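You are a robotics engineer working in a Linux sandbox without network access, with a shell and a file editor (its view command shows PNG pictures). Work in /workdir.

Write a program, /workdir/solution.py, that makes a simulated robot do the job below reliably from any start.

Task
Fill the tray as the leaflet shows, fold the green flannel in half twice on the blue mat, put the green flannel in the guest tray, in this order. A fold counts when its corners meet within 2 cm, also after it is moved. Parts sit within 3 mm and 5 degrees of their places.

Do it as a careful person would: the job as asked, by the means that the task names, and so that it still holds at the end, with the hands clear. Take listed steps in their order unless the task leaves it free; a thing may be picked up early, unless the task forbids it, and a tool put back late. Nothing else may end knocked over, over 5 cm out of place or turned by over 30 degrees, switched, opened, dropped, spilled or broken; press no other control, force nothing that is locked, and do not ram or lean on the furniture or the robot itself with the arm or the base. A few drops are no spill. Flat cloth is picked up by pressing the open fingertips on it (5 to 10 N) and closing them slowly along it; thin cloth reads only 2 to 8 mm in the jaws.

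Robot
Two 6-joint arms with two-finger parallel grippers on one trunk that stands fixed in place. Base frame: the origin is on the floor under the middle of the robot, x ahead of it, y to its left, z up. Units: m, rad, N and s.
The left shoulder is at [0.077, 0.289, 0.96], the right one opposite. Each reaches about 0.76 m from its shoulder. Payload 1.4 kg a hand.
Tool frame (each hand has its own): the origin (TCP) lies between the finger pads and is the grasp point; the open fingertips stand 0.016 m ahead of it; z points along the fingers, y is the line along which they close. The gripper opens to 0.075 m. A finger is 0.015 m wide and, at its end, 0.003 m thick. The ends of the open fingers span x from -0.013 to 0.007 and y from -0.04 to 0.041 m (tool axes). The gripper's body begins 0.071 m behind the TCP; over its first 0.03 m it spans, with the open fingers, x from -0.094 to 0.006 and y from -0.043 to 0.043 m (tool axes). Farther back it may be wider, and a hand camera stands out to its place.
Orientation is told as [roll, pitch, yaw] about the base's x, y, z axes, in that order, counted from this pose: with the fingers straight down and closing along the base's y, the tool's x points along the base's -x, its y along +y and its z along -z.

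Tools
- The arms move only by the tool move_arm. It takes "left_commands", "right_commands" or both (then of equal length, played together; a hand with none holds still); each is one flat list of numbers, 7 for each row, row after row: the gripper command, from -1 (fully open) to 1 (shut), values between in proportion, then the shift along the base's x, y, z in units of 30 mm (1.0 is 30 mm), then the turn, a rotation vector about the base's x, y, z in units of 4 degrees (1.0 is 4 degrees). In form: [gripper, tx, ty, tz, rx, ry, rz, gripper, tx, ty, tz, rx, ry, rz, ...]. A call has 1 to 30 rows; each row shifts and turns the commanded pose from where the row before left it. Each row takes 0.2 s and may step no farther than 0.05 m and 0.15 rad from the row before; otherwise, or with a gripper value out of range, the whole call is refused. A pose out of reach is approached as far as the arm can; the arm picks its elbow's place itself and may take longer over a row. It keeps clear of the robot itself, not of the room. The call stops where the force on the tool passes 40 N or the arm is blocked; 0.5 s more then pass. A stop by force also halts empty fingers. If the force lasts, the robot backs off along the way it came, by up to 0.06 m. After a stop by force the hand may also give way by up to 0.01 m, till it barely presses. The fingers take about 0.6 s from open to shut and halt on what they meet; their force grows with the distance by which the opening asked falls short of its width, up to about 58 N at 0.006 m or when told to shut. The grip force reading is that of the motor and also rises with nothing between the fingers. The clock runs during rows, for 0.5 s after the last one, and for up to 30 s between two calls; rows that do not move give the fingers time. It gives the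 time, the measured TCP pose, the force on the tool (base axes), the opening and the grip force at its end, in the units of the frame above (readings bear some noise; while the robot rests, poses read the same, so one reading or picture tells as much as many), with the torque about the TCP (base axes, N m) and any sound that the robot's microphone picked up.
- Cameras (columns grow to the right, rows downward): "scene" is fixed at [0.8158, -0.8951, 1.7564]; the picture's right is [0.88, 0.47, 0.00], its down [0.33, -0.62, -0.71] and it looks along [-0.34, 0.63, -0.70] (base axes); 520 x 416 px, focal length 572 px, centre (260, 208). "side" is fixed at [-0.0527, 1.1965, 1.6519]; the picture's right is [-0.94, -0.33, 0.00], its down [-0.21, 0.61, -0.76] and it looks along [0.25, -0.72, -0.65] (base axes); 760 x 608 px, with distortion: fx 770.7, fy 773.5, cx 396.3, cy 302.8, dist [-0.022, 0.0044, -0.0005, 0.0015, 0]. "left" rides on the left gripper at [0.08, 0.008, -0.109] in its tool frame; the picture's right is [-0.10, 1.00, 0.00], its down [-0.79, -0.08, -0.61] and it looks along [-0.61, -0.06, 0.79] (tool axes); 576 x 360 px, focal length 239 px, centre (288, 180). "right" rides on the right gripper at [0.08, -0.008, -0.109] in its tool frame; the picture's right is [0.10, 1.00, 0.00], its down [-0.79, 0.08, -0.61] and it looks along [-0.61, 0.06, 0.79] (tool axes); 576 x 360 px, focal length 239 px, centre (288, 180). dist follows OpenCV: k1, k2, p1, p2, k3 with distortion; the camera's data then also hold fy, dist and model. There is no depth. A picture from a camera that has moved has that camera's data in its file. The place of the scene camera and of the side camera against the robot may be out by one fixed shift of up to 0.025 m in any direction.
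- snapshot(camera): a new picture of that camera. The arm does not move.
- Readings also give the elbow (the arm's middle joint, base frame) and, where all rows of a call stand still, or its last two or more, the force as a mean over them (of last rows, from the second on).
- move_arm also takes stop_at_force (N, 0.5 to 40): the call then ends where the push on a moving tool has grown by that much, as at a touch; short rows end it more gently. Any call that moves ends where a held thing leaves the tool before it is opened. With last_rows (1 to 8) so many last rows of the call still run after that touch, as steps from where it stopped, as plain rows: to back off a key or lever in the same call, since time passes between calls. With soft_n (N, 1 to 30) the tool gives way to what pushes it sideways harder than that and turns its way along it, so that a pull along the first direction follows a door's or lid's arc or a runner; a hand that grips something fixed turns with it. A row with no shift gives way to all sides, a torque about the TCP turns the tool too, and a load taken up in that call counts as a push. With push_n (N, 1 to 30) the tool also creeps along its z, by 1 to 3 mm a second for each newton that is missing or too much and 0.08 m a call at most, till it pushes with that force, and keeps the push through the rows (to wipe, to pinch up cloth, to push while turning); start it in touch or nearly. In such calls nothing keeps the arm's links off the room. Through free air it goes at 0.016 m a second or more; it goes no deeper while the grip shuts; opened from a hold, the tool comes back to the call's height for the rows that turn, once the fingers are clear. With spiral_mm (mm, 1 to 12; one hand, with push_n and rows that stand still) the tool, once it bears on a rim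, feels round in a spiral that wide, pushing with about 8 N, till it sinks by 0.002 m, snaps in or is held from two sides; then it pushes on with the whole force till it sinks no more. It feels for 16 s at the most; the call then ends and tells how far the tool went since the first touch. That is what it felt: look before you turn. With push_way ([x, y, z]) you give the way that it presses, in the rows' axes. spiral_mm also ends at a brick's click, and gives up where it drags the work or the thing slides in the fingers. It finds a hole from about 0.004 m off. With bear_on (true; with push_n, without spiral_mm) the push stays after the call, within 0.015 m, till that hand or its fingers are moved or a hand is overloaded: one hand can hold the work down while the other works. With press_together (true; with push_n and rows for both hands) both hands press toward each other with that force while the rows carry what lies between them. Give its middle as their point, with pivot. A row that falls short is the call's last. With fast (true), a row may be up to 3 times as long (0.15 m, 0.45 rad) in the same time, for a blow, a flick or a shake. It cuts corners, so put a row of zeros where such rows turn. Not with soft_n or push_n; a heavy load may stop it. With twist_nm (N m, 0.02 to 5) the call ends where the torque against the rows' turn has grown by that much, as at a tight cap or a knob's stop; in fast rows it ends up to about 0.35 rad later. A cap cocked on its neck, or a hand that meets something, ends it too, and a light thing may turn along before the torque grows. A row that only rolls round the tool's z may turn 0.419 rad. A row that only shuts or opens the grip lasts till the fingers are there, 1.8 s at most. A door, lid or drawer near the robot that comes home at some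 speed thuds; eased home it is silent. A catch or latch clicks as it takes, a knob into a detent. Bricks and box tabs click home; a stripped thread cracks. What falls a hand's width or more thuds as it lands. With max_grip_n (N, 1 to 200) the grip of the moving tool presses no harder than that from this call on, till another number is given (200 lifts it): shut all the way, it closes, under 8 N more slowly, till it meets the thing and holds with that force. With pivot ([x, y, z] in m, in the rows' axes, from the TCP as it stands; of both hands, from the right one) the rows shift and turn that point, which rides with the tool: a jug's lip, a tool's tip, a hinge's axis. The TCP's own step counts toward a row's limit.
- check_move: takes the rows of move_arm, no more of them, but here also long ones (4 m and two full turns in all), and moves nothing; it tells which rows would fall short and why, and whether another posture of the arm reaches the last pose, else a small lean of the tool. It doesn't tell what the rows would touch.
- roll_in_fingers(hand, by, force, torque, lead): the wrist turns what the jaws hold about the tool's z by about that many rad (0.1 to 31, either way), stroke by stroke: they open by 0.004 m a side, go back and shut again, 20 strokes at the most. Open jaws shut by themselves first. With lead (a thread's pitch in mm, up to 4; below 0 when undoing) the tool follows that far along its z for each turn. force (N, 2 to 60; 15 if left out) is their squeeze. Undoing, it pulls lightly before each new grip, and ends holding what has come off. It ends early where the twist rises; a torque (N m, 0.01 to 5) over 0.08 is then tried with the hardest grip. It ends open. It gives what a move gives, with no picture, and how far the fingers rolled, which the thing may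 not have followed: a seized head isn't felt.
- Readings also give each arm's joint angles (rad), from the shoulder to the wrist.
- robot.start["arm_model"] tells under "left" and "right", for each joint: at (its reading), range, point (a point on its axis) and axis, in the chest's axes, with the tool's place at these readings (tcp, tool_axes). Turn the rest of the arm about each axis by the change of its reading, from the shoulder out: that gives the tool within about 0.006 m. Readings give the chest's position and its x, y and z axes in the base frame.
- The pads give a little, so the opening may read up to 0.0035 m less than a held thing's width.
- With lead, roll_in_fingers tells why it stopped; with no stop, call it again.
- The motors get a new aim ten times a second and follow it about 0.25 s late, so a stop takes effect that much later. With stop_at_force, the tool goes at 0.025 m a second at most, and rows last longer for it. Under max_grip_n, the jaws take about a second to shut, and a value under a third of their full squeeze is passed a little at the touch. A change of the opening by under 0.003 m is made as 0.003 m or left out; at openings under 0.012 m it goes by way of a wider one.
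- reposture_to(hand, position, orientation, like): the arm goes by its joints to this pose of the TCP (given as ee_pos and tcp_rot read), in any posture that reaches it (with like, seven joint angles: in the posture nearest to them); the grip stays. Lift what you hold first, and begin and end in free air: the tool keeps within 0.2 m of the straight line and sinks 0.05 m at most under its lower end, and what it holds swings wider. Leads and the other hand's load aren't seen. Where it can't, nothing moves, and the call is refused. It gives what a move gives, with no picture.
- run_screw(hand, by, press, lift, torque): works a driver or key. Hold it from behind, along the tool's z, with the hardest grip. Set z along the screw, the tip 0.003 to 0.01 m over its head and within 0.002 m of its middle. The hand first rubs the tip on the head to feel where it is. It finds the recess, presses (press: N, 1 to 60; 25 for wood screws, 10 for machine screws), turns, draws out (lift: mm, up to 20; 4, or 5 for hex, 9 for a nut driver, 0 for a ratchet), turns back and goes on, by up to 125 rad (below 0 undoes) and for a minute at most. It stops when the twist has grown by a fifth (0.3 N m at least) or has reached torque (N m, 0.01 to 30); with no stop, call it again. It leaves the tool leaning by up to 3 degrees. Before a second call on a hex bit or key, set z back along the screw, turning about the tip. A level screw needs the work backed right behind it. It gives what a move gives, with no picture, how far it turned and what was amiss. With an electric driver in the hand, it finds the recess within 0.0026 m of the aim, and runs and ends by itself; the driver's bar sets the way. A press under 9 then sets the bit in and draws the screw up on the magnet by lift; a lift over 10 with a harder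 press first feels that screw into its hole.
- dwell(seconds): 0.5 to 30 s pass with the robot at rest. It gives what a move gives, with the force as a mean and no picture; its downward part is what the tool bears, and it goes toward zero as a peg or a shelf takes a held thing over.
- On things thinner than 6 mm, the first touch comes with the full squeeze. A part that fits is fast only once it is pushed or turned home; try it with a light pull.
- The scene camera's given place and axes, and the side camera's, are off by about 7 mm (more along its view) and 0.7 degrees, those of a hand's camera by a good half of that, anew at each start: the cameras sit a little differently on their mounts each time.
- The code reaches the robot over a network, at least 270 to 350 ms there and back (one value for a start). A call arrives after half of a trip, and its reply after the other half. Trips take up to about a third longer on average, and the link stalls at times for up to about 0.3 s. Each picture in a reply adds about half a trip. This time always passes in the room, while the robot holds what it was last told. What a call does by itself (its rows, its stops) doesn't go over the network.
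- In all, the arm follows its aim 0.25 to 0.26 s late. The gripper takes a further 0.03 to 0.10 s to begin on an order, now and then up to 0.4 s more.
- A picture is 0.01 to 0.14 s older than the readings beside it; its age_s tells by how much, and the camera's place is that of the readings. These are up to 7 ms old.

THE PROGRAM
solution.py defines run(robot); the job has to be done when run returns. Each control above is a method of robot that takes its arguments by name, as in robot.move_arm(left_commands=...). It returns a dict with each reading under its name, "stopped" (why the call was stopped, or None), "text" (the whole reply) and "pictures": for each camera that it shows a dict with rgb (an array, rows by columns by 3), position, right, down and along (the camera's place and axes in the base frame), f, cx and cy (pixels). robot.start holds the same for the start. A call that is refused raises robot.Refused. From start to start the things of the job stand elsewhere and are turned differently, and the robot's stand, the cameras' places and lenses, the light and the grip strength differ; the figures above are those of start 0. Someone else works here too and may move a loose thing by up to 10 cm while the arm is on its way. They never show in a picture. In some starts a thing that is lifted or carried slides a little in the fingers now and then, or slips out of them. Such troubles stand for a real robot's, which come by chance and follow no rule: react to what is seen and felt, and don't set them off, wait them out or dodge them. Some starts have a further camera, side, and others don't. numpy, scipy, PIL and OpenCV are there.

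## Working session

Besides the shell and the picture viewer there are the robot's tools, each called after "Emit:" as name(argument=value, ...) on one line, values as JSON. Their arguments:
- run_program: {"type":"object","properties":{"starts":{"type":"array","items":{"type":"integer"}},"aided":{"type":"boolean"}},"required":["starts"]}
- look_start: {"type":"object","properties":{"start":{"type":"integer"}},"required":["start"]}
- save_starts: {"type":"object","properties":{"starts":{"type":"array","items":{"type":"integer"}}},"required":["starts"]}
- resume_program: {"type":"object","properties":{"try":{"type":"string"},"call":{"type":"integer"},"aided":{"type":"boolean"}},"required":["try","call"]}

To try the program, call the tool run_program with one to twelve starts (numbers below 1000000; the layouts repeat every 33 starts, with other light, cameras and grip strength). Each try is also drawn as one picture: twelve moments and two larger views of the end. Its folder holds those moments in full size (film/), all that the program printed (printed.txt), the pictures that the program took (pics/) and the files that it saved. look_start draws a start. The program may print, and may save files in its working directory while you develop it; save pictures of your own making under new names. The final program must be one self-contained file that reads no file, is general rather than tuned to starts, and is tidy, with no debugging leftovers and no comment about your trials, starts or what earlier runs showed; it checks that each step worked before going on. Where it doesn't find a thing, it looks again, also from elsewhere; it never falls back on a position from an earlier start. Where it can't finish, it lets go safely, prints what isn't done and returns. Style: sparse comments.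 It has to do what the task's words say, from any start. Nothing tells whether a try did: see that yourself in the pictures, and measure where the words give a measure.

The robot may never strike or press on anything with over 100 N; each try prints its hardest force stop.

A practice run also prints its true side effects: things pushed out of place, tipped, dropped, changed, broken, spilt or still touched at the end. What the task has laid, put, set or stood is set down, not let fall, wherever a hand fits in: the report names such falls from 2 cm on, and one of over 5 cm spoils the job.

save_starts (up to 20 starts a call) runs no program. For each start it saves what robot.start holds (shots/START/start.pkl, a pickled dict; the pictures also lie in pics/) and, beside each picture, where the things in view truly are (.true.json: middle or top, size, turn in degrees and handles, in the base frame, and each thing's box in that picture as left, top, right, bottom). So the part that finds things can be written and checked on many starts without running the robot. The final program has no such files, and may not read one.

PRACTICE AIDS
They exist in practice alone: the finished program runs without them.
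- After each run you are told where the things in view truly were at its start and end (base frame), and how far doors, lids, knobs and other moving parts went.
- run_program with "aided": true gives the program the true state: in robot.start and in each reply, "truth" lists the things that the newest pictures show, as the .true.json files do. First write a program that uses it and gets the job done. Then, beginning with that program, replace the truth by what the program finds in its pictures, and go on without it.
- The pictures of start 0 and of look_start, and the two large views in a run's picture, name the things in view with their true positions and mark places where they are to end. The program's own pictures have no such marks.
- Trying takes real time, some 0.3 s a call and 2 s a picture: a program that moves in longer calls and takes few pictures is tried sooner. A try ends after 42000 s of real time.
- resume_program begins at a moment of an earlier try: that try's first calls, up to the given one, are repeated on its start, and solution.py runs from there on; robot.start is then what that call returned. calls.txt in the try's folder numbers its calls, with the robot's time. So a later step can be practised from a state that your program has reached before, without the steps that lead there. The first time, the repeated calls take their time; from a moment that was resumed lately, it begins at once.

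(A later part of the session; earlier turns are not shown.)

```bash
cd /workdir && cat src/rig.py
```

```text
# ---------------------------------------------------------------- room to move

def box_distance(points, pose, half):
    d = np.abs((points - pose[0]) @ pose[1]) - half
    return norm(np.maximum(d, 0)) + np.minimum(d.max(-1), 0)


@functools.lru_cache(None)
def hand_balls(hand, opening):
    """The hand as balls (x, y, z, radius) in the tool's frame."""
    balls = []
    for z in (0.016, 0.012, 0.007, 0.0, -0.008, -0.016, -0.025, -0.033, -0.04, -0.048, -0.06, -0.07):
        far, thick = (np.interp(-z, -FINGER[:, 0], FINGER[:, k]) for k in (1, 2))
        for x in np.linspace(far, FINGER_NEAR, 2 + int(-far / 0.009)):
            balls += [(x, side * (opening / 2 + y), z, 0.0) for side in (-1, 1) for y in (0, thick)]
    balls += [(x, y, z, 0.008) for x in np.linspace(-0.087, -0.002, 6) for y in np.linspace(-0.04, 0.04, 6) for z in (-0.066, -0.082)]
    balls += [(-0.044, 0, z, 0.035) for z in (-0.11, -0.14, -0.17)]
    balls += [(x, 0.006 * SIDE[hand], -0.117, 0.01) for x in (0.0, 0.015, 0.03, 0.045, 0.06)]
    return np.array(balls + [(0.085, 0.008 * SIDE[hand], -0.117, 0.024)])


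def link_balls(hand, q):
    shoulder, elbow, wrist, centre = chain(hand, q)[1][1:5]
    balls = [np.r_[a + (b - a) * s, 0.04] for a, b in ((shoulder, elbow), (elbow, wrist)) for s in (0.4, 0.6, 0.8, 1.0)]
    return np.array(balls + [np.r_[wrist, 0.05], np.r_[centre, 0.05]])


BULKY_HAND = np.array([[-0.044, 0, -0.12, 0.04], [-0.044, 0, -0.07, 0.068], [-0.02, 0.025, -0.03, 0.035], [-0.02, -0.025, -0.03, 0.035],
                       [0, 0, 0, 0.025], [0.085, 0, -0.117, 0.034], [0.035, 0, -0.117, 0.025]])


def moved_balls(pose, balls):
    return np.c_[carry(pose, balls[:, :3]), balls[:, 3]]


PLATE = (np.array([0.0375, 0.0, 0.87]), np.eye(3)), np.array([0.1175, 0.42, 0.027])


def robot_distance(points):
    d = box_distance(points, *PLATE) - 0.008
    for hand in SIDE:
        d = np.minimum(d, norm(points - arm_base(hand) + [0, 0, 0.02]) - 0.07)
    return d


def tray_distance(points, tray):
    local = (points - at(tray, TABLE)) @ rz(tray[2])
    xy, z = local[..., :2], local[..., 2]
    d = box_distance(local, (np.zeros(3), np.eye(3)), np.r_[TRAY_HALF, TRAY_HIGH])
    return np.maximum(d, np.minimum(BAY_HALF - np.abs(xy - BAY).max(-1), z - BAY_FLOOR))


def floor_at(xy, tray):
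    """The height of table or tray at these places."""
    local = (xy - tray[:2]) @ rz(tray[2])[:2, :2]
    return TABLE + np.where(np.all(np.abs(local - BAY) < BAY_HALF, -1), BAY_FLOOR, TRAY_HIGH) * np.all(np.abs(local) < TRAY_HALF, -1)


def leaflet_distance(points, tray):
    x, y, z = np.moveaxis((points - at(tray, TABLE)) @ rz(tray[2]), -1, 0)
    foot = np.interp(y, (-0.25, -0.2), (0.32, 0.24))
    return np.maximum(np.maximum(0.83 * (foot - x) + 0.56 * z, y - 0.23), z - 0.27)


def laundry_distance(points, mat):
    x, y, z = np.moveaxis((points - at(mat, TABLE)) @ rz(mat[2]), -1, 0)
    return np.maximum(z - 0.06, np.minimum(0.28 - y, np.maximum(0.2 - x, -y)))


# ---------------------------------------------------------------- the robot

PARKED = {hand: (np.array([0.24, 0.56 * SIDE[hand], 0.99]), tool_rot(0.9 * SIDE[hand], 0.2)) for hand in SIDE}


def spline(waypoints, lengths, pace):
    """Rows along a chain of legs, gentle at both ends; a leg is a function of its share."""
    ends = np.cumsum(lengths)
    total = max(ends[-1], 1e-6)
    count = max(2, int(np.ceil(total / pace + min(2.0, total / pace * 2))))
    speed = np.minimum(np.minimum(np.arange(count) + 0.5, np.arange(count)[::-1] + 0.3) / 2, 1)
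    out = []
    for s in np.cumsum(speed) / speed.sum() * total:
        k = min(np.searchsorted(ends, s), len(ends) - 1)
        out.append(waypoints[k](1 - (ends[k] - s) / max(lengths[k], 1e-9)))
    return out


def stride(a, b):
    d = gap(a, b)
    return max(norm(d[:3]), 0.3 * norm(d[3:]))


class Arm:
    def __init__(self, hand, reading):
        self.hand = hand
        self.flaws = FLAW_MEAN
        self.sense, self.drift = np.zeros(6), np.zeros(6)
        self.q = None
        self.hear(reading)
        self.aim, self.unsure = self.read, True
        self.load = np.zeros((0, 4))
        self.grip = 1 - 2 * min(self.opening / JAW, 1)
        self.given_mount = compose(invert(self.read), View(reading['pictures'][hand]).given)
        self.mount, self.mounts_read = self.given_mount, 1

    def hear(self, reading):
        get = lambda name: np.array(reading[f'{self.hand}_{name}'], float)
        q = np.delete(get('joint angles'), 2)
        if self.q is not None:
            self.sense = np.clip(self.sense + (q - self.q) / 0.003 * (np.abs(q - self.q) > 0.0025), -1, 1)
        self.q = q
        self.read = get('ee_pos'), Rot.from_euler('xyz', get('tcp_rot')).as_matrix() @ DOWN
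        self.opening, self.force = float(get('opening')), get('contact_force')

    @property
    def pose(self):
        return nudged(flawed(self.hand, self.flaws, self.read, self.q, self.sense)[0], self.drift)

    def pose_at(self, q):
        return flawed(self.hand, self.flaws, fk(self.hand, q), q, np.zeros(6))[0]

    def joints_for(self, pose):
        return joints_for(self.hand, self.flaws, pose)

    def reaches(self, pose, margin=0.03):
        return slack(self.joints_for(pose)) > margin

    def command_for(self, pose):
        if not self.reaches(pose, -0.02):
            pose = self.leaning(pose, most=0.2, margin=-0.02)
        if pose is None:
            raise Trouble(f'the {self.hand} arm does not reach there')
        return fk(self.hand, self.joints_for(pose))

    def aimed_joints(self):
        q = ik(self.hand, self.aim)
        return self.q if q is None else q

    def aimed(self):
        return self.pose_at(self.aimed_joints())

    def give(self, pose):
        """How far the fingertips yield upward per newton."""
        tool, points, axes = chain(self.hand, self.joints_for(pose))
        return (cross(axes, tip_of(tool) - points)[:, 2] ** 2 / JOINT_STIFFNESS).sum()

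    def leaning(self, pose, toward=None, most=1.8, margin=0.04, least=0.0):
        """The pose, leant outward about its fingertips as far as it takes to reach it; None if that does not help."""
        way = rz(facing(self.hand, pose[0]) if toward is None else toward)
        for lean in np.arange(least, most, 0.025):
            leant = tip_pose(tip_of(pose), way @ ry(-lean) @ way.T @ pose[1])
            if self.reaches(leant, margin):
                return leant
        return None


class Rig:
    def __init__(self, robot):
        self.robot = robot
        self.arms = {hand: Arm(hand, robot.start) for hand in SIDE}
        self.cameras = [name for name in ('scene', 'side') if name in robot.start['pictures']]
        self.world = None
        self.things = []
        self.lowest, self.heap = TABLE, 0.0
        self.casts = {}
        self.stopped = None

    def call(self, control, **arguments):
        reply = getattr(self.robot, control)(**arguments)
        for arm in self.arms.values():
            arm.hear(reply)
        self.stopped = reply['stopped']
        return reply

    def send(self, commands, grips=None, rest=0, **options):
        """Play commanded poses, hand by hand; true if the call was not stopped."""
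        count = max(len(poses) for poses in commands.values()) + rest
        rows = {}
        for hand, poses in commands.items():
            arm = self.arms[hand]
            poses = [arm.aim] + list(poses)
            poses += poses[-1:] * (count + 1 - len(poses))
            grip = np.broadcast_to((grips or {}).get(hand, arm.grip), count)
            rows[hand] = np.c_[grip, [gap(b, a) for a, b in zip(poses, poses[1:])]]
            arm.aim, arm.grip = poses[-1], float(grip[-1])
        sizes = np.max([np.maximum(norm(r[:, 1:4]) / 0.049, norm(r[:, 4:]) / 0.147) for r in rows.values()], 0)
        parts = (sizes / (3 if options.get('fast') else 1)).astype(int) + 1
        count = parts.sum()
        for hand, r in rows.items():
            rows[hand] = np.repeat(np.c_[r[:, 0], r[:, 1:] / parts[:, None] / np.repeat([0.03, np.radians(4)], 3)], parts, 0)
        for k in range(0, count, 30):
            reply = self.call('move_arm', **{f'{hand}_commands': r[k:k + 30].ravel().tolist() for hand, r in rows.items()}, **options)
            lost = self.stopped or 'out of reach' in reply['text']
            if lost or 'push_n' in options:
                for hand in rows:
                    self.arms[hand].aim, self.arms[hand].unsure = self.arms[hand].read, not self.stopped
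            if lost:
                return False
        return True

    def follow(self, paths, pace=0.04, grips=None, rest=0, **options):
        """Move the hands together along straight legs through true poses."""
        chains = {hand: [self.arms[hand].aimed()] + list(poses) for hand, poses in paths.items()}
        legs = range(max(map(len, chains.values())) - 1)
        lengths = [max(stride(c[k], c[k + 1]) for c in chains.values()) for k in legs]
        rows = spline([lambda s, k=k: {hand: between(c[k], c[k + 1], s) for hand, c in chains.items()} for k in legs], lengths, pace)
        return self.send({hand: [self.arms[hand].command_for(row[hand]) for row in rows] for hand in paths}, grips, rest, **options)

    def line(self, arm, *poses, pace=0.03, opening=None, **options):
        grips = None if opening is None else {arm.hand: 1 - 2 * opening / JAW}
        return self.follow({arm.hand: poses}, pace, grips, **options)

    def swing(self, arm, joints, pace=0.04, opening=None, **options):
        """Move through joint postures."""
        if arm.unsure:
            self.anchor(arm)
        arm.drift = np.zeros(6)
        qs = [arm.aimed_joints()] + list(joints)
        dense = [a + (b - a) * s for a, b in zip(qs, qs[1:]) for s in np.linspace(0, 1, 8, endpoint=False)] + qs[-1:]
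        poses = [fk(arm.hand, q) for q in dense]
        legs = [lambda s, a=a, b=b: fk(arm.hand, a + (b - a) * s) for a, b in zip(dense, dense[1:])]
        rows = spline(legs, [stride(a, b) for a, b in zip(poses, poses[1:])], pace)
        return self.send({arm.hand: rows}, None if opening is None else {arm.hand: 1 - 2 * opening / JAW}, **options)

    def anchor(self, arm):
        """Make the commanded pose a known one."""
        p, R = arm.aim = arm.read
        arm.unsure = False
        try:
            self.call('reposture_to', hand=arm.hand, position=p.tolist(), orientation=Rot.from_matrix(R @ DOWN).as_euler('xyz').tolist())
        except self.robot.Refused:
            pass

    def clearance(self, arm, qs, opening=None, floor=None, ignore=(), load=True, alone=False):
        """The least room that arm, hand and load have in these postures."""
        shape = hand_balls(arm.hand, round(max(arm.opening, 0) if opening is None else opening, 3))
        shape = np.vstack([shape, arm.load]) if load else shape
        hand = np.vstack([moved_balls(arm.pose_at(q), shape) for q in qs])
        links = np.vstack([link_balls(arm.hand, q) for q in qs])
        balls = np.vstack([hand, links])
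        points, tray = balls[:, :3], self.world.tray
        rooms = [tray_distance(points, tray), leaflet_distance(points, tray), laundry_distance(points, self.world.mat)]
        rooms += [thing.distance(points) for thing in self.things if thing not in ignore and thing.base is not arm]
        rooms.append(points[:, 2] - (self.lowest if floor is None else floor))
        if self.heap:
            rooms.append(box_distance(points, flat_pose(self.world.mat), np.r_[MAT_HALF - 0.02, self.heap]))
        room = min((np.min(rooms, 0) - balls[:, 3]).min(), (robot_distance(hand[:, :3]) - hand[:, 3]).min())
        if alone:
            return room
        other = next(a for a in self.arms.values() if a is not arm)
        other_links = link_balls(other.hand, other.q)
        other_balls = np.vstack([moved_balls(other.pose, BULKY_HAND), other_links])
        between_arms = (norm(points[:, None] - other_balls[:, :3]) - other_balls[:, 3] - balls[:, 3:]).min() - 0.02
        return min(room, between_arms, norm(links[:, None, :3] - other_links[:, :3]).min() - 0.17)

    def way(self, arm, start, goal, opening=None):
        """Postures that lead from one to the other with room to spare, or None."""
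        wanted = min(0.025, self.clearance(arm, [start], opening), self.clearance(arm, [goal], opening)) - 0.003

        def raised(q, z, inward):
            p, R = arm.pose_at(q)
            p = at(p[:2] + inward * unit(arm_base(arm.hand)[:2] - p[:2]), max(p[2], TABLE + z))
            pose = arm.leaning((p, R), most=1.0)
            return pose and arm.joints_for(pose)

        routes = [[]]
        for inward, z in itertools.product((0, 0.06, -0.06), (0.1, 0.14, 0.18, 0.24, 0.3)):
            a, b = raised(start, z, inward), raised(goal, z, inward)
            routes += [[a], [b], [a, b]]
        for route in routes:
            if any(q is None for q in route):
                continue
            qs = [start] + route + [goal]
            steps = [max(2, int(stride(fk(arm.hand, a), fk(arm.hand, b)) / 0.015)) for a, b in zip(qs, qs[1:])]
            dense = [a + (b - a) * s for a, b, n in zip(qs, qs[1:], steps) for s in np.arange(1, n + 1) / n]
            if all(self.clearance(arm, dense[k::3], opening) > wanted for k in range(min(3, len(dense)))):
                return qs[1:]
        return None

    def travel(self, arm, pose, opening=None, pace=0.042, **options):
        goal = arm.joints_for(pose)
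        if slack(goal) < 0:
            raise Trouble(f'the {arm.hand} arm does not reach there')
        widest = max(arm.opening, opening or 0)
        route = self.way(arm, arm.aimed_joints(), goal, widest)
        if route is None:
            raise Trouble(f'no free way for the {arm.hand} arm')
        return self.swing(arm, route, pace, opening, **options)

    def park(self, arm):
        for _ in range(3):
            with contextlib.suppress(Trouble):
                if self.travel(arm, PARKED[arm.hand]):
                    return
            higher = arm.leaning(shifted(arm.pose, 0.03 * UP), most=0.5, margin=0.0)
            if higher:
                self.line(arm, higher)
        raise Trouble(f'the {arm.hand} arm cannot get back')

    def jaws(self, arm, opening, rows=1, **options):
        widths = np.linspace(arm.opening, opening, rows + 1)[1:]
        return self.send({arm.hand: [arm.aim] * rows}, {arm.hand: 1 - 2 * widths / JAW}, **options)

    def picture(self, camera):
        view = View(self.robot.snapshot(camera=camera)['pictures'][camera])
        view.camera = camera
        if camera in self.arms:
            arm = self.arms[camera]
            arm.mounts_read += 1
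            arm.given_mount = between(arm.given_mount, compose(invert(arm.read), view.given), 1 / arm.mounts_read)
            view.hand, view.opening = camera, arm.opening
            view.state = compose(view.given, invert(arm.given_mount)), arm.q, arm.sense
        return view

    def place_view(self, view):
        arm = self.arms[view.hand]
        view.mount = arm.mount
        view.mask_gripper(arm.mount, view.opening)
        free = view.free.copy()
        view.tray_met = self.world.sight(view, [solid for thing in self.things for solid in thing.solids()])
        view.tool = compose(view.pose, invert(arm.mount))
        self.balance(view)
        view.free = free
        for each in self.arms.values():
            each.flaws = self.world.flaws(each.hand)
        arm.drift = np.zeros(6)
        arm.drift = gap(view.tool, arm.pose)
        return view

    def balance(self, view):
        """Take out the camera's colour cast, as judged by the mat."""
        logs = np.log(cv2.GaussianBlur(view.colour, (0, 0), 0.8))
        hues = logs[..., 1:2] - logs[..., ::2]
        spots = np.array(list(itertools.product(np.linspace(-0.95, 0.95, 40), repeat=2))) * MAT_HALF
        spots = carry(flat_pose(self.world.mat), np.c_[spots, np.zeros(len(spots))])
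        uv = view.project(spots[view.local(spots)[:, 2] > 0.05])
        found = sample(hues, np.vstack([uv[view.sees(uv)], [0, 0]]))[:-1]
        found = found[found[:, 0] - found[:, 1] > 0.2]
        casts = self.casts.setdefault(view.camera, [])
        if len(found) > 150:
            casts.append(np.median(found, 0) - MAT_HUES)
        view.hues = hues - (np.median(casts, 0) if casts else np.zeros(2)).astype(np.float32)

    def look(self, arm):
        return self.place_view(self.picture(arm.hand))

    def inspect(self, arm, target, distance, leans=(0.0, 1.2), swerves=(0, 0.5, -0.5), spin=0.0, opening=JAW):
        """Look at a place from as steeply above as the arm can."""
        for lean, swerve in itertools.product(np.arange(*leans, 0.1), swerves):
            pose = watching(arm.hand, target, distance, lean, spin, swerve)
            q = arm.joints_for(pose)
            if slack(q) > 0.05 and self.clearance(arm, [q], opening) > 0.02:
                self.travel(arm, pose, opening)
                return self.look(arm)
        raise Trouble(f'the {arm.hand} hand finds no place to look from')


def facing(hand, point):
    return bearing(point[:2] - arm_base(hand)[:2])


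def watching(hand, target, distance, lean, spin=0.0, swerve=0.0, off_axis=0.33):
    """The tool pose whose camera sees the target from that far, in the clear part of its picture."""
    R = tool_rot(facing(hand, target) + swerve, lean, spin)
    return target - R @ (np.array([0.08, 0, -0.109]) + distance * np.array([-np.sin(off_axis), 0, np.cos(off_axis)])), R
```

```bash
cd /workdir && cat src/outline.py src/setup.py src/z0.py src/z8.py src/dev.py
```

```text
# ---------------------------------------------------------------- seeing the flannel

SHEET = 0.31


def greenness(view):
    gr, gb = view.hues[..., 0], view.hues[..., 1]
    return np.minimum(np.minimum(gr, gb - 0.04), gr + 0.8 * gb - 0.17)


def greyness(view):
    grey = (norm(view.hues - np.float32([-0.04, 0.06])) < 0.11) | ((view.light < 0.2 * np.median(view.light)) & (greenness(view) < 0))
    return cv2.dilate(cv2.morphologyEx(grey.astype(np.uint8), cv2.MORPH_OPEN, np.ones((5, 5))), np.ones((3, 3)))


def cloth_map(views, points):
    """For points in the room: whether the views all show flannel there, and whether none of them sees the place."""
    score = np.full(points.shape[:-1], np.inf, np.float32)
    for view in views:
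        uv = view.project(points)
        seen = view.sees(uv) & (view.local(points)[..., 2] > 0.03) & (sample(greyness(view), uv) == 0)
        score = np.where(seen, np.minimum(score, sample(greenness(view), uv)), score)
    hidden = np.isinf(score)
    return cv2.morphologyEx(((score > 0) & ~hidden).astype(np.uint8), cv2.MORPH_OPEN, np.ones((3, 3))), hidden


def main_patch(mask, cell=None):
    """The biggest patch of a mask, or the fair-sized one that comes nearest to a cell."""
    count, labels, stats, _ = cv2.connectedComponentsWithStats(mask)
    areas = np.r_[0, stats[1:, cv2.CC_STAT_AREA]]
    cells = np.argwhere(areas[labels] > 150)
    if cell is None or not len(cells):
        return (labels == max(areas.argmax(), 1)).astype(np.uint8)
    return (labels == labels[tuple(cells[norm(cells - cell).argmin()])]).astype(np.uint8)


def fit_line(points):
    centre = points.mean(0)
    _, spread, axes = np.linalg.svd(points - centre, full_matrices=False)
    return centre, axes[0] * np.sign(axes[0] @ (points[-1] - points[0])), spread[1] / np.sqrt(len(points))


def cross2(a, b):
    return a[..., 0] * b[..., 1] - a[..., 1] * b[..., 0]


def left_of(way):
    return np.array([-way[1], way[0]])


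def towards(angle):
    return np.array([np.cos(angle), np.sin(angle)])


class Corner:
    """A bend of the outline, with lines fitted to its two legs."""

    def __init__(self, outline, k):
        count = len(outline.points)
        legs = [fit_line(outline.points[(k + way * np.arange(5, 24)) % count]) for way in (1, -1)]
        (a, self.first, bent_a), (b, self.second, bent_b) = legs
        self.angle = np.arctan2(cross2(self.first, self.second), self.first @ self.second) % (2 * np.pi)
        self.inward = unit(self.first + self.second) if self.angle < 2.4 else -outline.normals[k]
        meeting = a + self.first * cross2(b - a, self.second) / max(cross2(self.first, self.second), 0.1)
        self.blunt = norm(outline.points - meeting).min()
        self.bent = max(bent_a, bent_b)
        self.seen = not outline.hidden[(k + np.arange(-15, 16)) % count].any()
        self.square = self.seen and abs(self.angle - np.pi / 2) < 0.3 and self.blunt < 0.0095 and self.bent < 0.002
        self.tip = meeting + 0.004 * self.inward if self.square else outline.points[k]


class Outline:
    """The flannel's outline from above, counterclockwise."""

    STEP = 0.002

    def __init__(self, world, views, height=0.005, near=None):
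        self.origin = world.mat[:2] - MAT_HALF - [0.1, 0.28]
        xs, ys = (o + self.STEP * np.arange(n) for o, n in zip(self.origin, (320, 470)))
        cloth, self.unseen = cloth_map(views, np.stack(np.broadcast_arrays(xs[:, None], ys[None], TABLE + height), -1))
        patch = main_patch(cloth, None if near is None else (near - self.origin) / self.STEP)
        self.mask = ndimage.binary_fill_holes(patch).astype(np.uint8)
        self.area = self.mask.sum() * self.STEP ** 2
        self.found = self.area > 0.002
        if not self.found:
            return
        cells = max(cv2.findContours(self.mask, cv2.RETR_EXTERNAL, cv2.CHAIN_APPROX_NONE)[0], key=len)[:, 0, ::-1]
        if cross2(cells, np.roll(cells, -1, 0)).sum() < 0:
            cells = cells[::-1]
        ring = ndimage.gaussian_filter1d(self.origin + self.STEP * cells, 1.0, axis=0, mode='wrap')
        lengths = np.r_[0, np.cumsum(norm(np.roll(ring, -1, 0) - ring))]
        marks = np.arange(0, lengths[-1], self.STEP)
        points = np.column_stack([np.interp(marks, lengths[:-1], ring[:, k], period=lengths[-1]) for k in (0, 1)])
        self.normals = unit(np.roll(points, 4, 0) - np.roll(points, -4, 0))[:, ::-1] * [-1, 1]
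        self.points = points + 0.5 * self.STEP * self.normals
        self.hidden = self.lookup(ndimage.binary_dilation(self.unseen, iterations=2), self.points)
        self.inside = self.origin + self.STEP * np.argwhere(self.mask)
        self.centre = self.inside.mean(0)

    def lookup(self, grid, points):
        i, j = np.clip(np.round((points - self.origin) / self.STEP).astype(int), 0, np.array(grid.shape) - 1).T
        return grid[i, j]

    def corners(self):
        back, on = self.points - np.roll(self.points, 9, 0), np.roll(self.points, -9, 0) - self.points
        bend = np.arctan2(cross2(back, on), (back * on).sum(1))
        return [Corner(self, k) for k in np.flatnonzero((bend > 0.7) & (bend == ndimage.maximum_filter1d(bend, 21, mode='wrap')))]

    def grips(self, merit):
        """Places on the rim to pinch, best first; corners, and square ones above all, count for more."""
        rated = [(merit(c.tip) + (0.06 if c.square else 0.02), c) for c in self.corners()]
        rated += [(merit(self.points[k]), Corner(self, k)) for k in range(0, len(self.points), 12)]
        return [corner for _, corner in sorted(rated, key=lambda pair: -pair[0]) if corner.seen]

    def corner_near(self, spot, inward, within):
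        """The square corner that opens that way, near a spot; or None."""
        corners = self.corners() if self.found else []
        fitting = [c for c in corners if c.square and c.inward @ unit(inward) > 0.85 and norm(c.tip - spot) < within]
        return min(fitting, key=lambda c: norm(c.tip - spot), default=None)

    def near_edge(self):
        """The corners at the right and left end of a whole edge that lies toward the robot, or None."""
        for right, left in itertools.permutations([c for c in self.corners() if c.square], 2):
            along = unit(left.tip - right.tip)
            ahead = -left_of(along)
            straight = ((self.points - right.tip) @ ahead).min() > -0.025
            square = min(right.inward @ unit(ahead + along), left.inward @ unit(ahead - along)) > 0.93
            if -0.04 < norm(left.tip - right.tip) - SHEET < 0.018 and along[1] > 0.8 and straight and square and self.area > 0.57 * SHEET ** 2:
                return right, left
        return None

    def quad(self):
        """Where lines along its four sides meet: near right, far right, far left, near left."""
        yaw = wrap(np.radians(cv2.minAreaRect(self.points.astype(np.float32))[2]), np.pi / 2)
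        lines = []
        for k in range(4):
            out = towards(yaw + (k - 1) * np.pi / 2)
            depth, along = self.points @ out, self.points @ left_of(out)
            middle = np.abs(along - (along.max() + along.min()) / 2) < np.ptp(along) / 2 - 0.02
            lines.append(fit_line(self.points[middle & (depth > self.centre @ out)])[:2])
        return np.array([a + u * cross2(b - a, v) / cross2(u, v) for (a, u), (b, v) in zip(lines[-1:] + lines, lines)])


# ---------------------------------------------------------------- getting the bearings

def get_bearings(rig):
    """Find mat and tray, and learn from them where the hands and their cameras truly are."""
    for hand, arm in rig.arms.items():
        rig.swing(arm, [ik(hand, PARKED[hand])], opening=JAW)
    views = [rig.picture(camera) for camera in rig.cameras]
    scans = [(scan_table(v, False, (0.45, 0.0), (0.25, 0.3)), scan_table(v, True, (0.47, 0.35), (0.25, 0.4))) for v in views]
    (tray, _), (mat, _) = max(scans, key=lambda scan: scan[0][1] + scan[1][1])
    rig.world = World(tray, mat)
    for hand, arm in rig.arms.items():
        for k, (offset, distance, lean, spin, swerve) in enumerate((((0.0, 0.06), 0.36, 0.15, 0, 0), ((0.03, 0.0), 0.3, 0.2, 0.9, -0.3),
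                                                                    ((0.0, 0.05), 0.3, 0.2, -0.9, 0.3), ((0.06, 0.0), 0.27, 0.55, 0, 0))):
            for more in np.arange(0, 0.6, 0.1):
                pose = watching(hand, at(rig.world.tray[:2] + offset, TABLE + 0.02), distance, lean + more, spin, swerve)
                pose[0][2] = max(pose[0][2], 0.9)
                if arm.reaches(pose, 0.08):
                    break
            rig.swing(arm, [arm.joints_for(pose)], rest=1)
            view = rig.picture(hand)
            if k == 0:
                arm.mount = fit_mount([view, View(rig.robot.start['pictures'][hand])], arm.given_mount)
            rig.place_view(view)
        stretched = np.array([-SIDE[hand] * facing(hand, rig.world.tray) - 0.25, 0.95, 0.6, 1.43, np.pi / 2, 0.0])
        rig.swing(arm, [stretched], rest=1)
        rig.look(arm)
        rig.swing(arm, [ik(hand, PARKED[hand])])
    return views

def flannel(): return true_of('green flannel')
def tell(tag=''):
    t = flannel()
    say(tag, t and {k: t[k] for k in ('centre', 'own_corners', 'top_z', 'lies_open') if k in t})
def begin(robot):
    rig = Rig(robot)
    for t in robot.start.get('truth') or []:
        if t['name'] == 'blue mat': DEV['tray'] = np.array(t.get('top', t.get('centre'))) - [0.025, 0.425, 0]
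    rig.first = get_bearings(rig); rig.first = None
    say('world', rig.world.tray, rig.world.mat, DEV.get('tray'))
    return rig
def corners(rig): return np.array([mine(rig, c) for c in flannel()['own_corners']])
def mm(a):
    if isinstance(a, (list, tuple)): return '[' + ' '.join(mm(b) for b in a) + ']'
    if isinstance(a, np.ndarray): return '(' + ','.join(mm(b) for b in a) + ')'
    return '%.0f' % (a * 1000) if isinstance(a, float) else str(a)
def note(tag, f, *a):
    rig = f.rig
    if 'taken' in tag or 'picked' in tag or tag in ('down', 'down2', 'over bay', 'reopening'): rig.picture('scene')
    out = [tag] + [mm(b) for b in a]
    if flannel():
        c = corners(rig); out += ['| T', mm(c - [0, 0, TABLE]), 'open', flannel().get('lies_open')]
        DEV.setdefault('log', []).append((tag, a, c, {h: (arm.pose, arm.opening) for h, arm in rig.arms.items()}))
        pickle.dump(DEV['log'], open('notes.pkl', 'wb'))
        for arm in rig.arms.values():
            if arm.grip > .9 and arm.opening > .0005:
                d = c - tip_of(arm.pose); k = norm(d).argmin(); out += ['|', arm.hand[0], k, mm(d[k]), 'w%.1f' % (arm.opening * 1000)]
    say(*out)
def spread_of(rig):
    c = corners(rig)[:, :2]
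    return mm(np.array([norm(c[i] - c[j]) for i, j in ((0, 1), (1, 2), (2, 3), (3, 0), (0, 2), (1, 3))]))
def resume(robot, path):
    rig, DEV['tray'] = load_rig(robot, '/workdir/runs/' + path)
    return rig

TUNE = dict(xr=0.033, xl=0.033, yr=-0.003, yl=-0.012, y2=0.033, d3=0.065, roll=0.55, z=0.02, open=0.022)
VARIANTS = [dict(roll=0.55, z=0.02, open=0.022), dict(roll=0.55, z=0.02, open=0.022), dict(roll=0.55, z=0.03, open=0.022), dict(roll=0.8, z=0.026, open=0.022)]
def rel(rig, ids):
    c = corners(rig)[ids]
    return mm(c[1:, :2] - c[0, :2]) + ' z' + mm(c[:, 2] - TABLE) + ' max ' + mm(norm(c[:, None, :2] - c[:, :2]).max())
def worst(rig):
    c = corners(rig)[:, :2]; return norm(c[:, None] - c).max()
def peek(f, spot, inward, tag, views=((-0.1, 0.0), (0.5, 0.0))):
    ns = []
    for lean, off in views:
        base = wrap(bearing(inward) + off - facing('left', spot))
        with contextlib.suppress(Trouble):
            ns.append(f.rig.inspect(f.left, at(spot, f.floor(spot) + 0.012), 0.19, (lean, lean + 0.35), base + np.array([0, -0.4, 0.4, -0.8, 0.8])).n)
    if not ns: f.rig.look(f.left)
    say('peek', tag, *ns)
def one_round(f, rng, ends):
    rig = f.rig
    k = rng.integers(len(VARIANTS)); TUNE.update(VARIANTS[k])
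    below = f.fold_once(ends)
    held = [a for a in DEV['log'] if a[0] == 'down'][-1]
    T, T2 = (norm(held[2] - tip_of(held[3][h][0])).argmin() for h in ('right', 'left'))
    ids = [(2 * T - T2) % 4, T, (2 * T2 - T) % 4, T2]
    peek(f, below[1], AHEAD - LEFT, 'F1_2'); peek(f, below[0], AHEAD + LEFT, 'F1_0')
    q = f.survey(0.008).quad()
    c = corners(rig)[ids]; say('F1', k, 'T-B', mm(c[1] - c[0]), "T'-B'", mm(c[3] - c[2]), 'B moved', mm(c[[0, 2], :2] - below), 'ids', *ids)
    if norm((c[1] - c[0])[:2]) > 0.02 or abs((c[3] - c[2])[0]) > 0.018 or rng.random() < 0.3:
        return f.reopen(q)
    save_rig(rig, DEV['tray'])
    f.fold_again(q)
    q = f.survey(0.014, f.station[1] + np.array([-0.05, 0.09])).quad(); say("F2 T,B',T'", rel(rig, ids), 'quad', mm(q - corners(rig)[ids[0], :2]))
    peek(f, q[0], AHEAD + LEFT, 'F2', ((-0.1, 0.0), (0.5, 0.5), (0.5, -0.5)))
    if worst(rig) > 0.045: return
    save_rig(rig, DEV['tray'])
    f.stow(q)
    centre = carry(flat_pose(rig.world.tray), at(BAY, 0))[:2]
    q = f.survey(0.022, centre[1] + np.array([-0.1, 0.02])).quad()
    say("BAY T,B',T'", rel(rig, ids), 'quad', mm(q - centre))
    peek(f, q[3], AHEAD - LEFT, 'BAY', ((-0.1, 0.0), (0.5, 0.5), (0.5, -0.5)))
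def cloth_lab(rig, until):
    f = Flannel(rig)
    rng = np.random.default_rng(int(rig.world.tray[0] * 1e6))
    say('station', f.station, f.mat_corner)
    tries = 0
    while DEV['t'] < until:
        try:
            o = f.survey(); ends = o.near_edge(); note('SURVEY', f, ends and [c.tip - f.station for c in ends], o.area / SHEET ** 2)
            if ends is None or tries > 1 or f.folds:
                tries = 0; f.spread(o); continue
            tries += 1
            one_round(f, rng, ends); tries = 0
        except Trouble as e:
            note('TROUBLE', f, str(e), [t.name for t in traceback.extract_tb(e.__traceback__)[1:5]])
            with contextlib.suppress(Trouble): f.recover()
def run(robot):
    cloth_lab(begin(robot), 700)


# ---- development hooks
import pickle, time, traceback, atexit
np.set_printoptions(precision=4, suppress=True, linewidth=170)
LOG = []
def say(*a):
    with open('say.txt', 'a') as f: print(f'[{DEV["n"]} {DEV["t"]:.0f}s]', *a, file=f)
DEV = dict(n=0, t=0.0, truth=None, views=0)
_call, _picture, _place = Rig.call, Rig.picture, Rig.place_view
def call_(self, control, **kw):
    r = _call(self, control, **kw); DEV['n'] += 1; DEV['t'] = r['t']; DEV['text'] = r['text']
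    if r['stopped'] or 'out of reach' in r['text']:
        say('STOP', r['stopped'], [l for l in r['text'].split('\n') if 'reach' in l or 'sound' in l or 'heard' in l], {h: tip_of(a.pose).round(3) for h, a in self.arms.items() if a.grip > .9})
    return r
class Spy:
    def __init__(s, robot): s.r = robot; s.start = robot.start; s.Refused = robot.Refused; DEV['truth'] = robot.start.get('truth')
    def __getattr__(s, n): return getattr(s.r, n)
    def snapshot(s, camera):
        r = s.r.snapshot(camera=camera); DEV['n'] += 1; DEV['truth'] = r.get('truth'); return r
def picture_(self, camera):
    v = _picture(self, camera); v.n = DEV['n']; v.truth = DEV['truth']; v.camera = camera
    if camera not in self.arms: keep(v)
    return v
def keep(v):
    d = {k: w for k, w in v.__dict__.items() if k not in ('colour', 'light', 'blue', 'rgb', 'free', 'hues', 'maps')}
    d['png'] = cv2.imencode('.png', v.rgb)[1]
    with open('views.pkl', 'ab') as f: pickle.dump(d, f)
def place_(self, v):
    _place(self, v); v.world = (self.world.tray.copy(), self.world.mat.copy()); v.cast = np.median(self.casts[v.camera], 0) if self.casts.get(v.camera) else np.zeros(2); keep(v); return v
Rig.call, Rig.picture, Rig.place_view = call_, picture_, place_
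def true_of(name):
    return next((t for t in DEV['truth'] or [] if t['name'] == name and 'centre' in t), None)
_run = run
def run(robot):
    t = time.process_time()
    try: _run(Spy(robot))
    except Exception:
        say(traceback.format_exc())
    say('cpu', time.process_time() - t)

def rebuild(name): return object.__new__(globals()[name])
class Saver(pickle.Pickler):
    def persistent_id(s, o):
        if isinstance(o, type) and globals().get(o.__name__) is o and o.__module__ == Rig.__module__: return o.__name__
        for n in ('TUBE', 'DISH', 'SOAP', 'POT', 'CANDLE', 'LID'):
            if o is globals().get(n, s): return n
        if isinstance(o, Spy): return 'robot'
def save_rig(rig, extra=None):
    with open(f'rig_{DEV["n"]}.pkl', 'wb') as f: Saver(f).dump((rig, extra, DEV['n']))
def load_rig(robot, path):
    u = type('U', (pickle.Unpickler,), {'persistent_load': lambda s, n: robot if n == 'robot' else globals()[n]})(open(path, 'rb'))
    rig, extra, DEV['n'] = u.load()
    return rig, extra
def mine(rig, p):
    """true point -> my frame"""
    t = DEV['tray']
    return np.asarray(p, float) + at(rig.world.tray[:2] - t[:2], 0)
```

```bash
cd /workdir && cat tools/mock.py tools/m1.py; cat tools/env.py; cat tools/o1.py tools/c1.py tools/vw.py
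```

```text
"""kinematic stand-in for the robot, to catch errors and reach problems offline"""
import sys, os, pickle, types, numpy as np
os.makedirs('/tmp/mock', exist_ok=True); os.chdir('/tmp/mock')
if os.path.exists('say.txt'): os.remove('say.txt')
S = types.ModuleType('sol'); sys.modules['sol'] = S
exec(compile(open('/workdir/solution.py').read(), '/workdir/solution.py', 'exec'), S.__dict__)
from scipy.spatial.transform import Rotation as Rot
class Fake:
    class Refused(Exception): pass
    def __init__(s):
        s.pose = {h: S.PARKED[h] for h in S.SIDE}; s.open = {h: .075 for h in S.SIDE}; s.t = 0; s.trace = []
        s.start = pickle.load(open('/workdir/shots/0/start.pkl', 'rb')); s.start.update(s.reply())
    def reply(s):
        r = dict(t=s.t, stopped=None, text='')
        for h, (p, R) in s.pose.items():
            q = S.ik(h, (p, R)); assert q is not None, 'out of reach'
            r.update({h + '_joint angles': np.insert(q, 2, 0), h + '_ee_pos': p, h + '_tcp_rot': Rot.from_matrix(R @ S.DOWN).as_euler('xyz'),
                      h + '_opening': s.open[h], h + '_contact_force': [0, 0, 0]})
        return r
    def move_arm(s, left_commands=None, right_commands=None, **kw):
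        n = len(left_commands or right_commands) // 7
        for k in range(n):
            for h, c in (('left', left_commands), ('right', right_commands)):
                if c:
                    row = np.array(c[7 * k:7 * k + 7]); assert abs(row[0]) <= 1, row
                    s.pose[h] = S.nudged(s.pose[h], row[1:] * np.repeat([.03, np.radians(4)], 3)); s.open[h] = max(.075 * (1 - row[0]) / 2, .004)
            s.trace.append((dict(s.pose), dict(s.open)))
        s.t += .2 * n + .9
        return s.reply()
    def reposture_to(s, hand, position, orientation): return s.reply()
    def dwell(s, seconds): s.t += seconds; return s.reply()
def make(tray_xy):
    robot = Fake(); rig = S.Rig(robot)
    rig.world = S.World(np.r_[tray_xy, 0], np.r_[np.add(tray_xy, [.025, .425]), 0])
    rig.picture = lambda c: None
    rig.look = lambda arm: types.SimpleNamespace(n=0)
    for a in rig.arms.values(): a.unsure = False
    return robot, rig
LAYOUTS = [(.455, 0), (.455, .1), (.505, .05), (.355, .05), (.355, -.1), (.505, -.1), (.405, .1)]
from mock import *
import traceback
for L in LAYOUTS:
    robot, rig = make(L); f = S.Lab(rig); print(L, f.station)
    S.corners = lambda rig: np.zeros((4, 3))
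    def t(name, fn):
        t0 = robot.t
        try: fn()
        except S.Trouble as e:
            print('  ', name, 'TROUBLE', e, [x.name for x in traceback.extract_tb(e.__traceback__)[2:5]]); f.recover()
    b = np.array([[max(f.mat_corner[0] + .045, .305) - .005, f.station[1] + .01]] * 2) + [[0, 0], [0, .31]]
    for arm, s in ((f.right, 0), (f.left, 1)): rig.travel(arm, f.hold(arm, S.at(b[s], .83), S.ACROSS))
    t('pat', lambda: f.press({f.right: b[0] + [.03, .012], f.left: b[1] + [.03, -.025]}, .008)); rig.park(f.right)
    for k, side in ((1, -1), (0, 1)):
        t('peek', lambda: f.peek(b[k], np.array([1., side]), 'x'))
        t('slide', lambda: f.press({f.left: b[k] + .011 * np.array([1, side])}, .008, shift=np.array([-.01, 0])))
    q = b[0] + np.array([[0, 0], [.158, 0], [.158, .158], [0, .158]])
    for style, d in [('edge', 0.075), ('edge', 0.022), ('corner', 0.0)]:
        for release in ('plain', 'rolled'):
            for bay in (0, 1):
                c = np.array(L) + S.BAY if bay else np.maximum(f.station + [0.085, 0.1], [0.39, 0])
                t(f'{style} {d} {release} {bay}', lambda: (f.lift_packet(q, d, style), f.lay_packet(c, 0.0 if bay and style != 'corner' else S.ACROSS, d, style, release)))
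    c = np.array(L) + S.BAY + [-.079, .079]
    t('peek bay', lambda: f.peek(c, np.array([1., -1]), 'bay'))
    t('top bay', lambda: f.pick_top(c, (S.AHEAD, -S.LEFT)))
print(open('say.txt').read().count('\n')); os.system('grep peek say.txt | cut -d" " -f4- | tr "\n" "|"')
import sys; sys.path[:0]=['/workdir/tools']
from sheet import *
def use(*names):
    g=sys._getframe(1).f_globals
    for n in names: exec(compile(open(f'/workdir/src/{n}.py').read(),f'/workdir/src/{n}.py','exec'),g)
np.set_printoptions(precision=4,suppress=True,linewidth=170)
def ortho(v,x0,x1,y0,y1,z,res,img=None):
    xs=np.arange(x1,x0,-res); ys=np.arange(y1,y0,-res)
    P=np.stack(np.broadcast_arrays(xs[:,None],ys[None],z),-1)
    uv=v.project(P).astype(np.float32)
    return cv2.remap(v.rgb if img is None else img,uv,None,cv2.INTER_CUBIC)
from vw import *
use('rig','outline')
from c1 import tcorners
import types,os
def outline_of(run,ns,height=.005,near=None):
    V=views(run,ns); w=types.SimpleNamespace(tray=V[-1].world[0],mat=V[-1].world[1])
    return Outline(w,V,height,near),V,w
def draw(o,V,w,s=None,res=.0013):
    x0,y0=w.mat[:2]-MAT_HALF-[.05,.1]; x1,y1=x0+.48,y0+.56
    ims=[]
    for v in V:
        xs=np.arange(x1,x0,-res); ys=np.arange(y1,y0,-res)
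        P=np.stack(np.broadcast_arrays(xs[:,None],ys[None],TABLE+.005),-1); uv=v.project(P)
        ims.append((ortho(v,x0,x1,y0,y1,TABLE+.005,res),v.sees(uv)&(v.local(P)[...,2]>.03),norm(P-v.pose[0])))
    D=np.array([np.where(m,d,9) for _,m,d in ims]); k=D.argmin(0); im=np.take_along_axis(np.array([i for i,_,_ in ims]),k[None,...,None],0)[0].copy()
    im=np.ascontiguousarray(np.clip(im*(170/np.percentile(im[...,1],90)),0,255).astype(np.uint8))
    px=lambda p:(int(round((y1-p[1])/res)),int(round((x1-p[0])/res)))
    if o.found:
        for p,h in zip(o.points[::2],o.hidden[::2]): cv2.circle(im,px(p),0,(255,0,0) if h else (255,255,255),-1)
        for c in o.corners(): cv2.circle(im,px(c.tip),6,(255,255,0) if c.square else (255,80,80),1)
    if s is not None and V[-1].truth and any(t['name']=='green flannel' for t in V[-1].truth):
        for c in tcorners(V[-1],s): cv2.circle(im,px(c),2,(255,0,255),-1)
    return im
if __name__=='__main__':
    ims=[];lab=[]
    for a in sys.argv[1:]:
        run,s,ns=a.split(':')
        for n in ns.split(','):
            n=int(n); o,V,w=outline_of(f'{run}_start{s}',[n-2,n]); ims.append(draw(o,V,w,int(s))); lab.append(f'{s}:{n}')
            if os.environ.get('V'): print(s,n,[(c.tip.round(3).tolist(),round(np.degrees(c.angle)),round(c.blunt*1e3,1),round(c.bent*1e3,1),c.seen) for c in o.corners()])
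    sheet(ims,min(4,len(ims)),'../v/a.png',1,lab)
from vw import *
def tcorners(v,s):
    t=[t for t in v.truth if t['name']=='green flannel'][0]; T=truth(s); tray=np.array(T['blue mat']['top'])-[.025,.425,0]
    w=v.world[0]; return np.array([rz(w[2])@(np.array(c)-at(tray,0))+at(w,0) for c in t['own_corners']])
def crop(v,c,half,size,gain=True):
    u=v.project(c); s=2*half*v.focal[0]/v.local(c)[2]/size
    M=np.array([[s,0,u[0]-s*size/2],[0,s,u[1]-s*size/2]])
    im=cv2.warpAffine(v.rgb,M,(size,size),flags=cv2.WARP_INVERSE_MAP|cv2.INTER_CUBIC)
    if gain: im=np.clip(im*(150/np.percentile(im[...,1],70)),0,255).astype(np.uint8)
    return im,(lambda uv:(uv-M[:,2])/s)
if __name__=='__main__':
    ims=[];lab=[]; half=float(sys.argv[1])
    for a in sys.argv[2:]:
        run,s,ns=a.split(':')
        for v in views(f'{run}_start{s}',[int(n) for n in ns.split(',')]):
            C=tcorners(v,int(s)); im,f=crop(v,np.median(C,0),half,400)
            for u,col in zip(f(v.project(C)),((255,0,0),(255,255,0),(0,255,255),(255,0,255))): cv2.circle(im,tuple(np.round(u).astype(int)),2,col,-1)
            ims.append(im[::-1,::-1]); lab.append(f'{s}:{v.n}')
    sheet(ims,min(5,len(ims)),'../v/a.png',1,lab)
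from env import *
use('kin','cam','world')
def views(run,ns=None):
    out=[]
    with open((glob.glob(f'/workdir/runs/{run}/views.pkl') or glob.glob(f'/workdir/runs/{run}*/views.pkl'))[0],'rb') as f:
        while True:
            try: d=pickle.load(f)
            except EOFError: break
            if ns is not None and d['n'] not in ns: continue
            v=object.__new__(View); v.__dict__.update(d); v.maps={}; v.rgb=cv2.imdecode(d['png'],1)
            v.colour = v.rgb.astype(np.float32) + 4
            v.light = v.colour[..., 0] + v.colour[..., 1]
            v.blue = (v.colour[..., 2] - v.colour[..., 0]) / (1.5 * np.percentile(v.colour[::4, ::4], 75))
            v.free = np.ones(v.rgb.shape[:2], np.uint8)
            logs=np.log(cv2.GaussianBlur(v.colour,(0,0),0.8)); v.hues=(logs[...,1:2]-logs[...,::2]-getattr(v,'cast',0)).astype(np.float32)
            if hasattr(v,'mount'): v.mask_gripper(v.mount,v.opening)
            out.append(v)
    return out
def tile(v,w=400,h=260):
    im=v.rgb
    if v.camera in('scene','side'):
        t=[t for t in v.truth or [] if t['name']=='green flannel']
        c=v.project(np.array(t[0]['centre']) if t else np.array([.38,.33,.8]))
        s=0.5*v.focal[0]/norm(v.pose[0]-[.38,.33,.8])/h*1.1
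        return cv2.warpAffine(im,np.array([[s,0,c[0]-s*w/2],[0,s,c[1]-s*h/2]]),(w,h),flags=cv2.WARP_INVERSE_MAP|cv2.INTER_CUBIC)
    return cv2.resize(im,(w,round(w*360/576)),interpolation=cv2.INTER_AREA)
if __name__=='__main__':
    V=views(sys.argv[1],[int(n) for n in sys.argv[2].split(',') if n] if ',' in sys.argv[2] else range(int(sys.argv[2]),int(sys.argv[3])+1))
    if ',' in sys.argv[2]: ns=[int(n) for n in sys.argv[2].split(',') if n]; V=[v for v in V if v.n in ns]
    else:
        lo,hi=int(sys.argv[2]),int(sys.argv[3])
        cams=sys.argv[4].split(',') if len(sys.argv)>4 else None
        V=[v for v in V if lo<=v.n<=hi and (cams is None or v.camera in cams)]
    V=V[:24]
    sheet([tile(v) for v in V],min(4,len(V)),'/workdir/v/a.png',1,[f'{v.n} {v.camera}' for v in V]); print([v.n for v in V])
```

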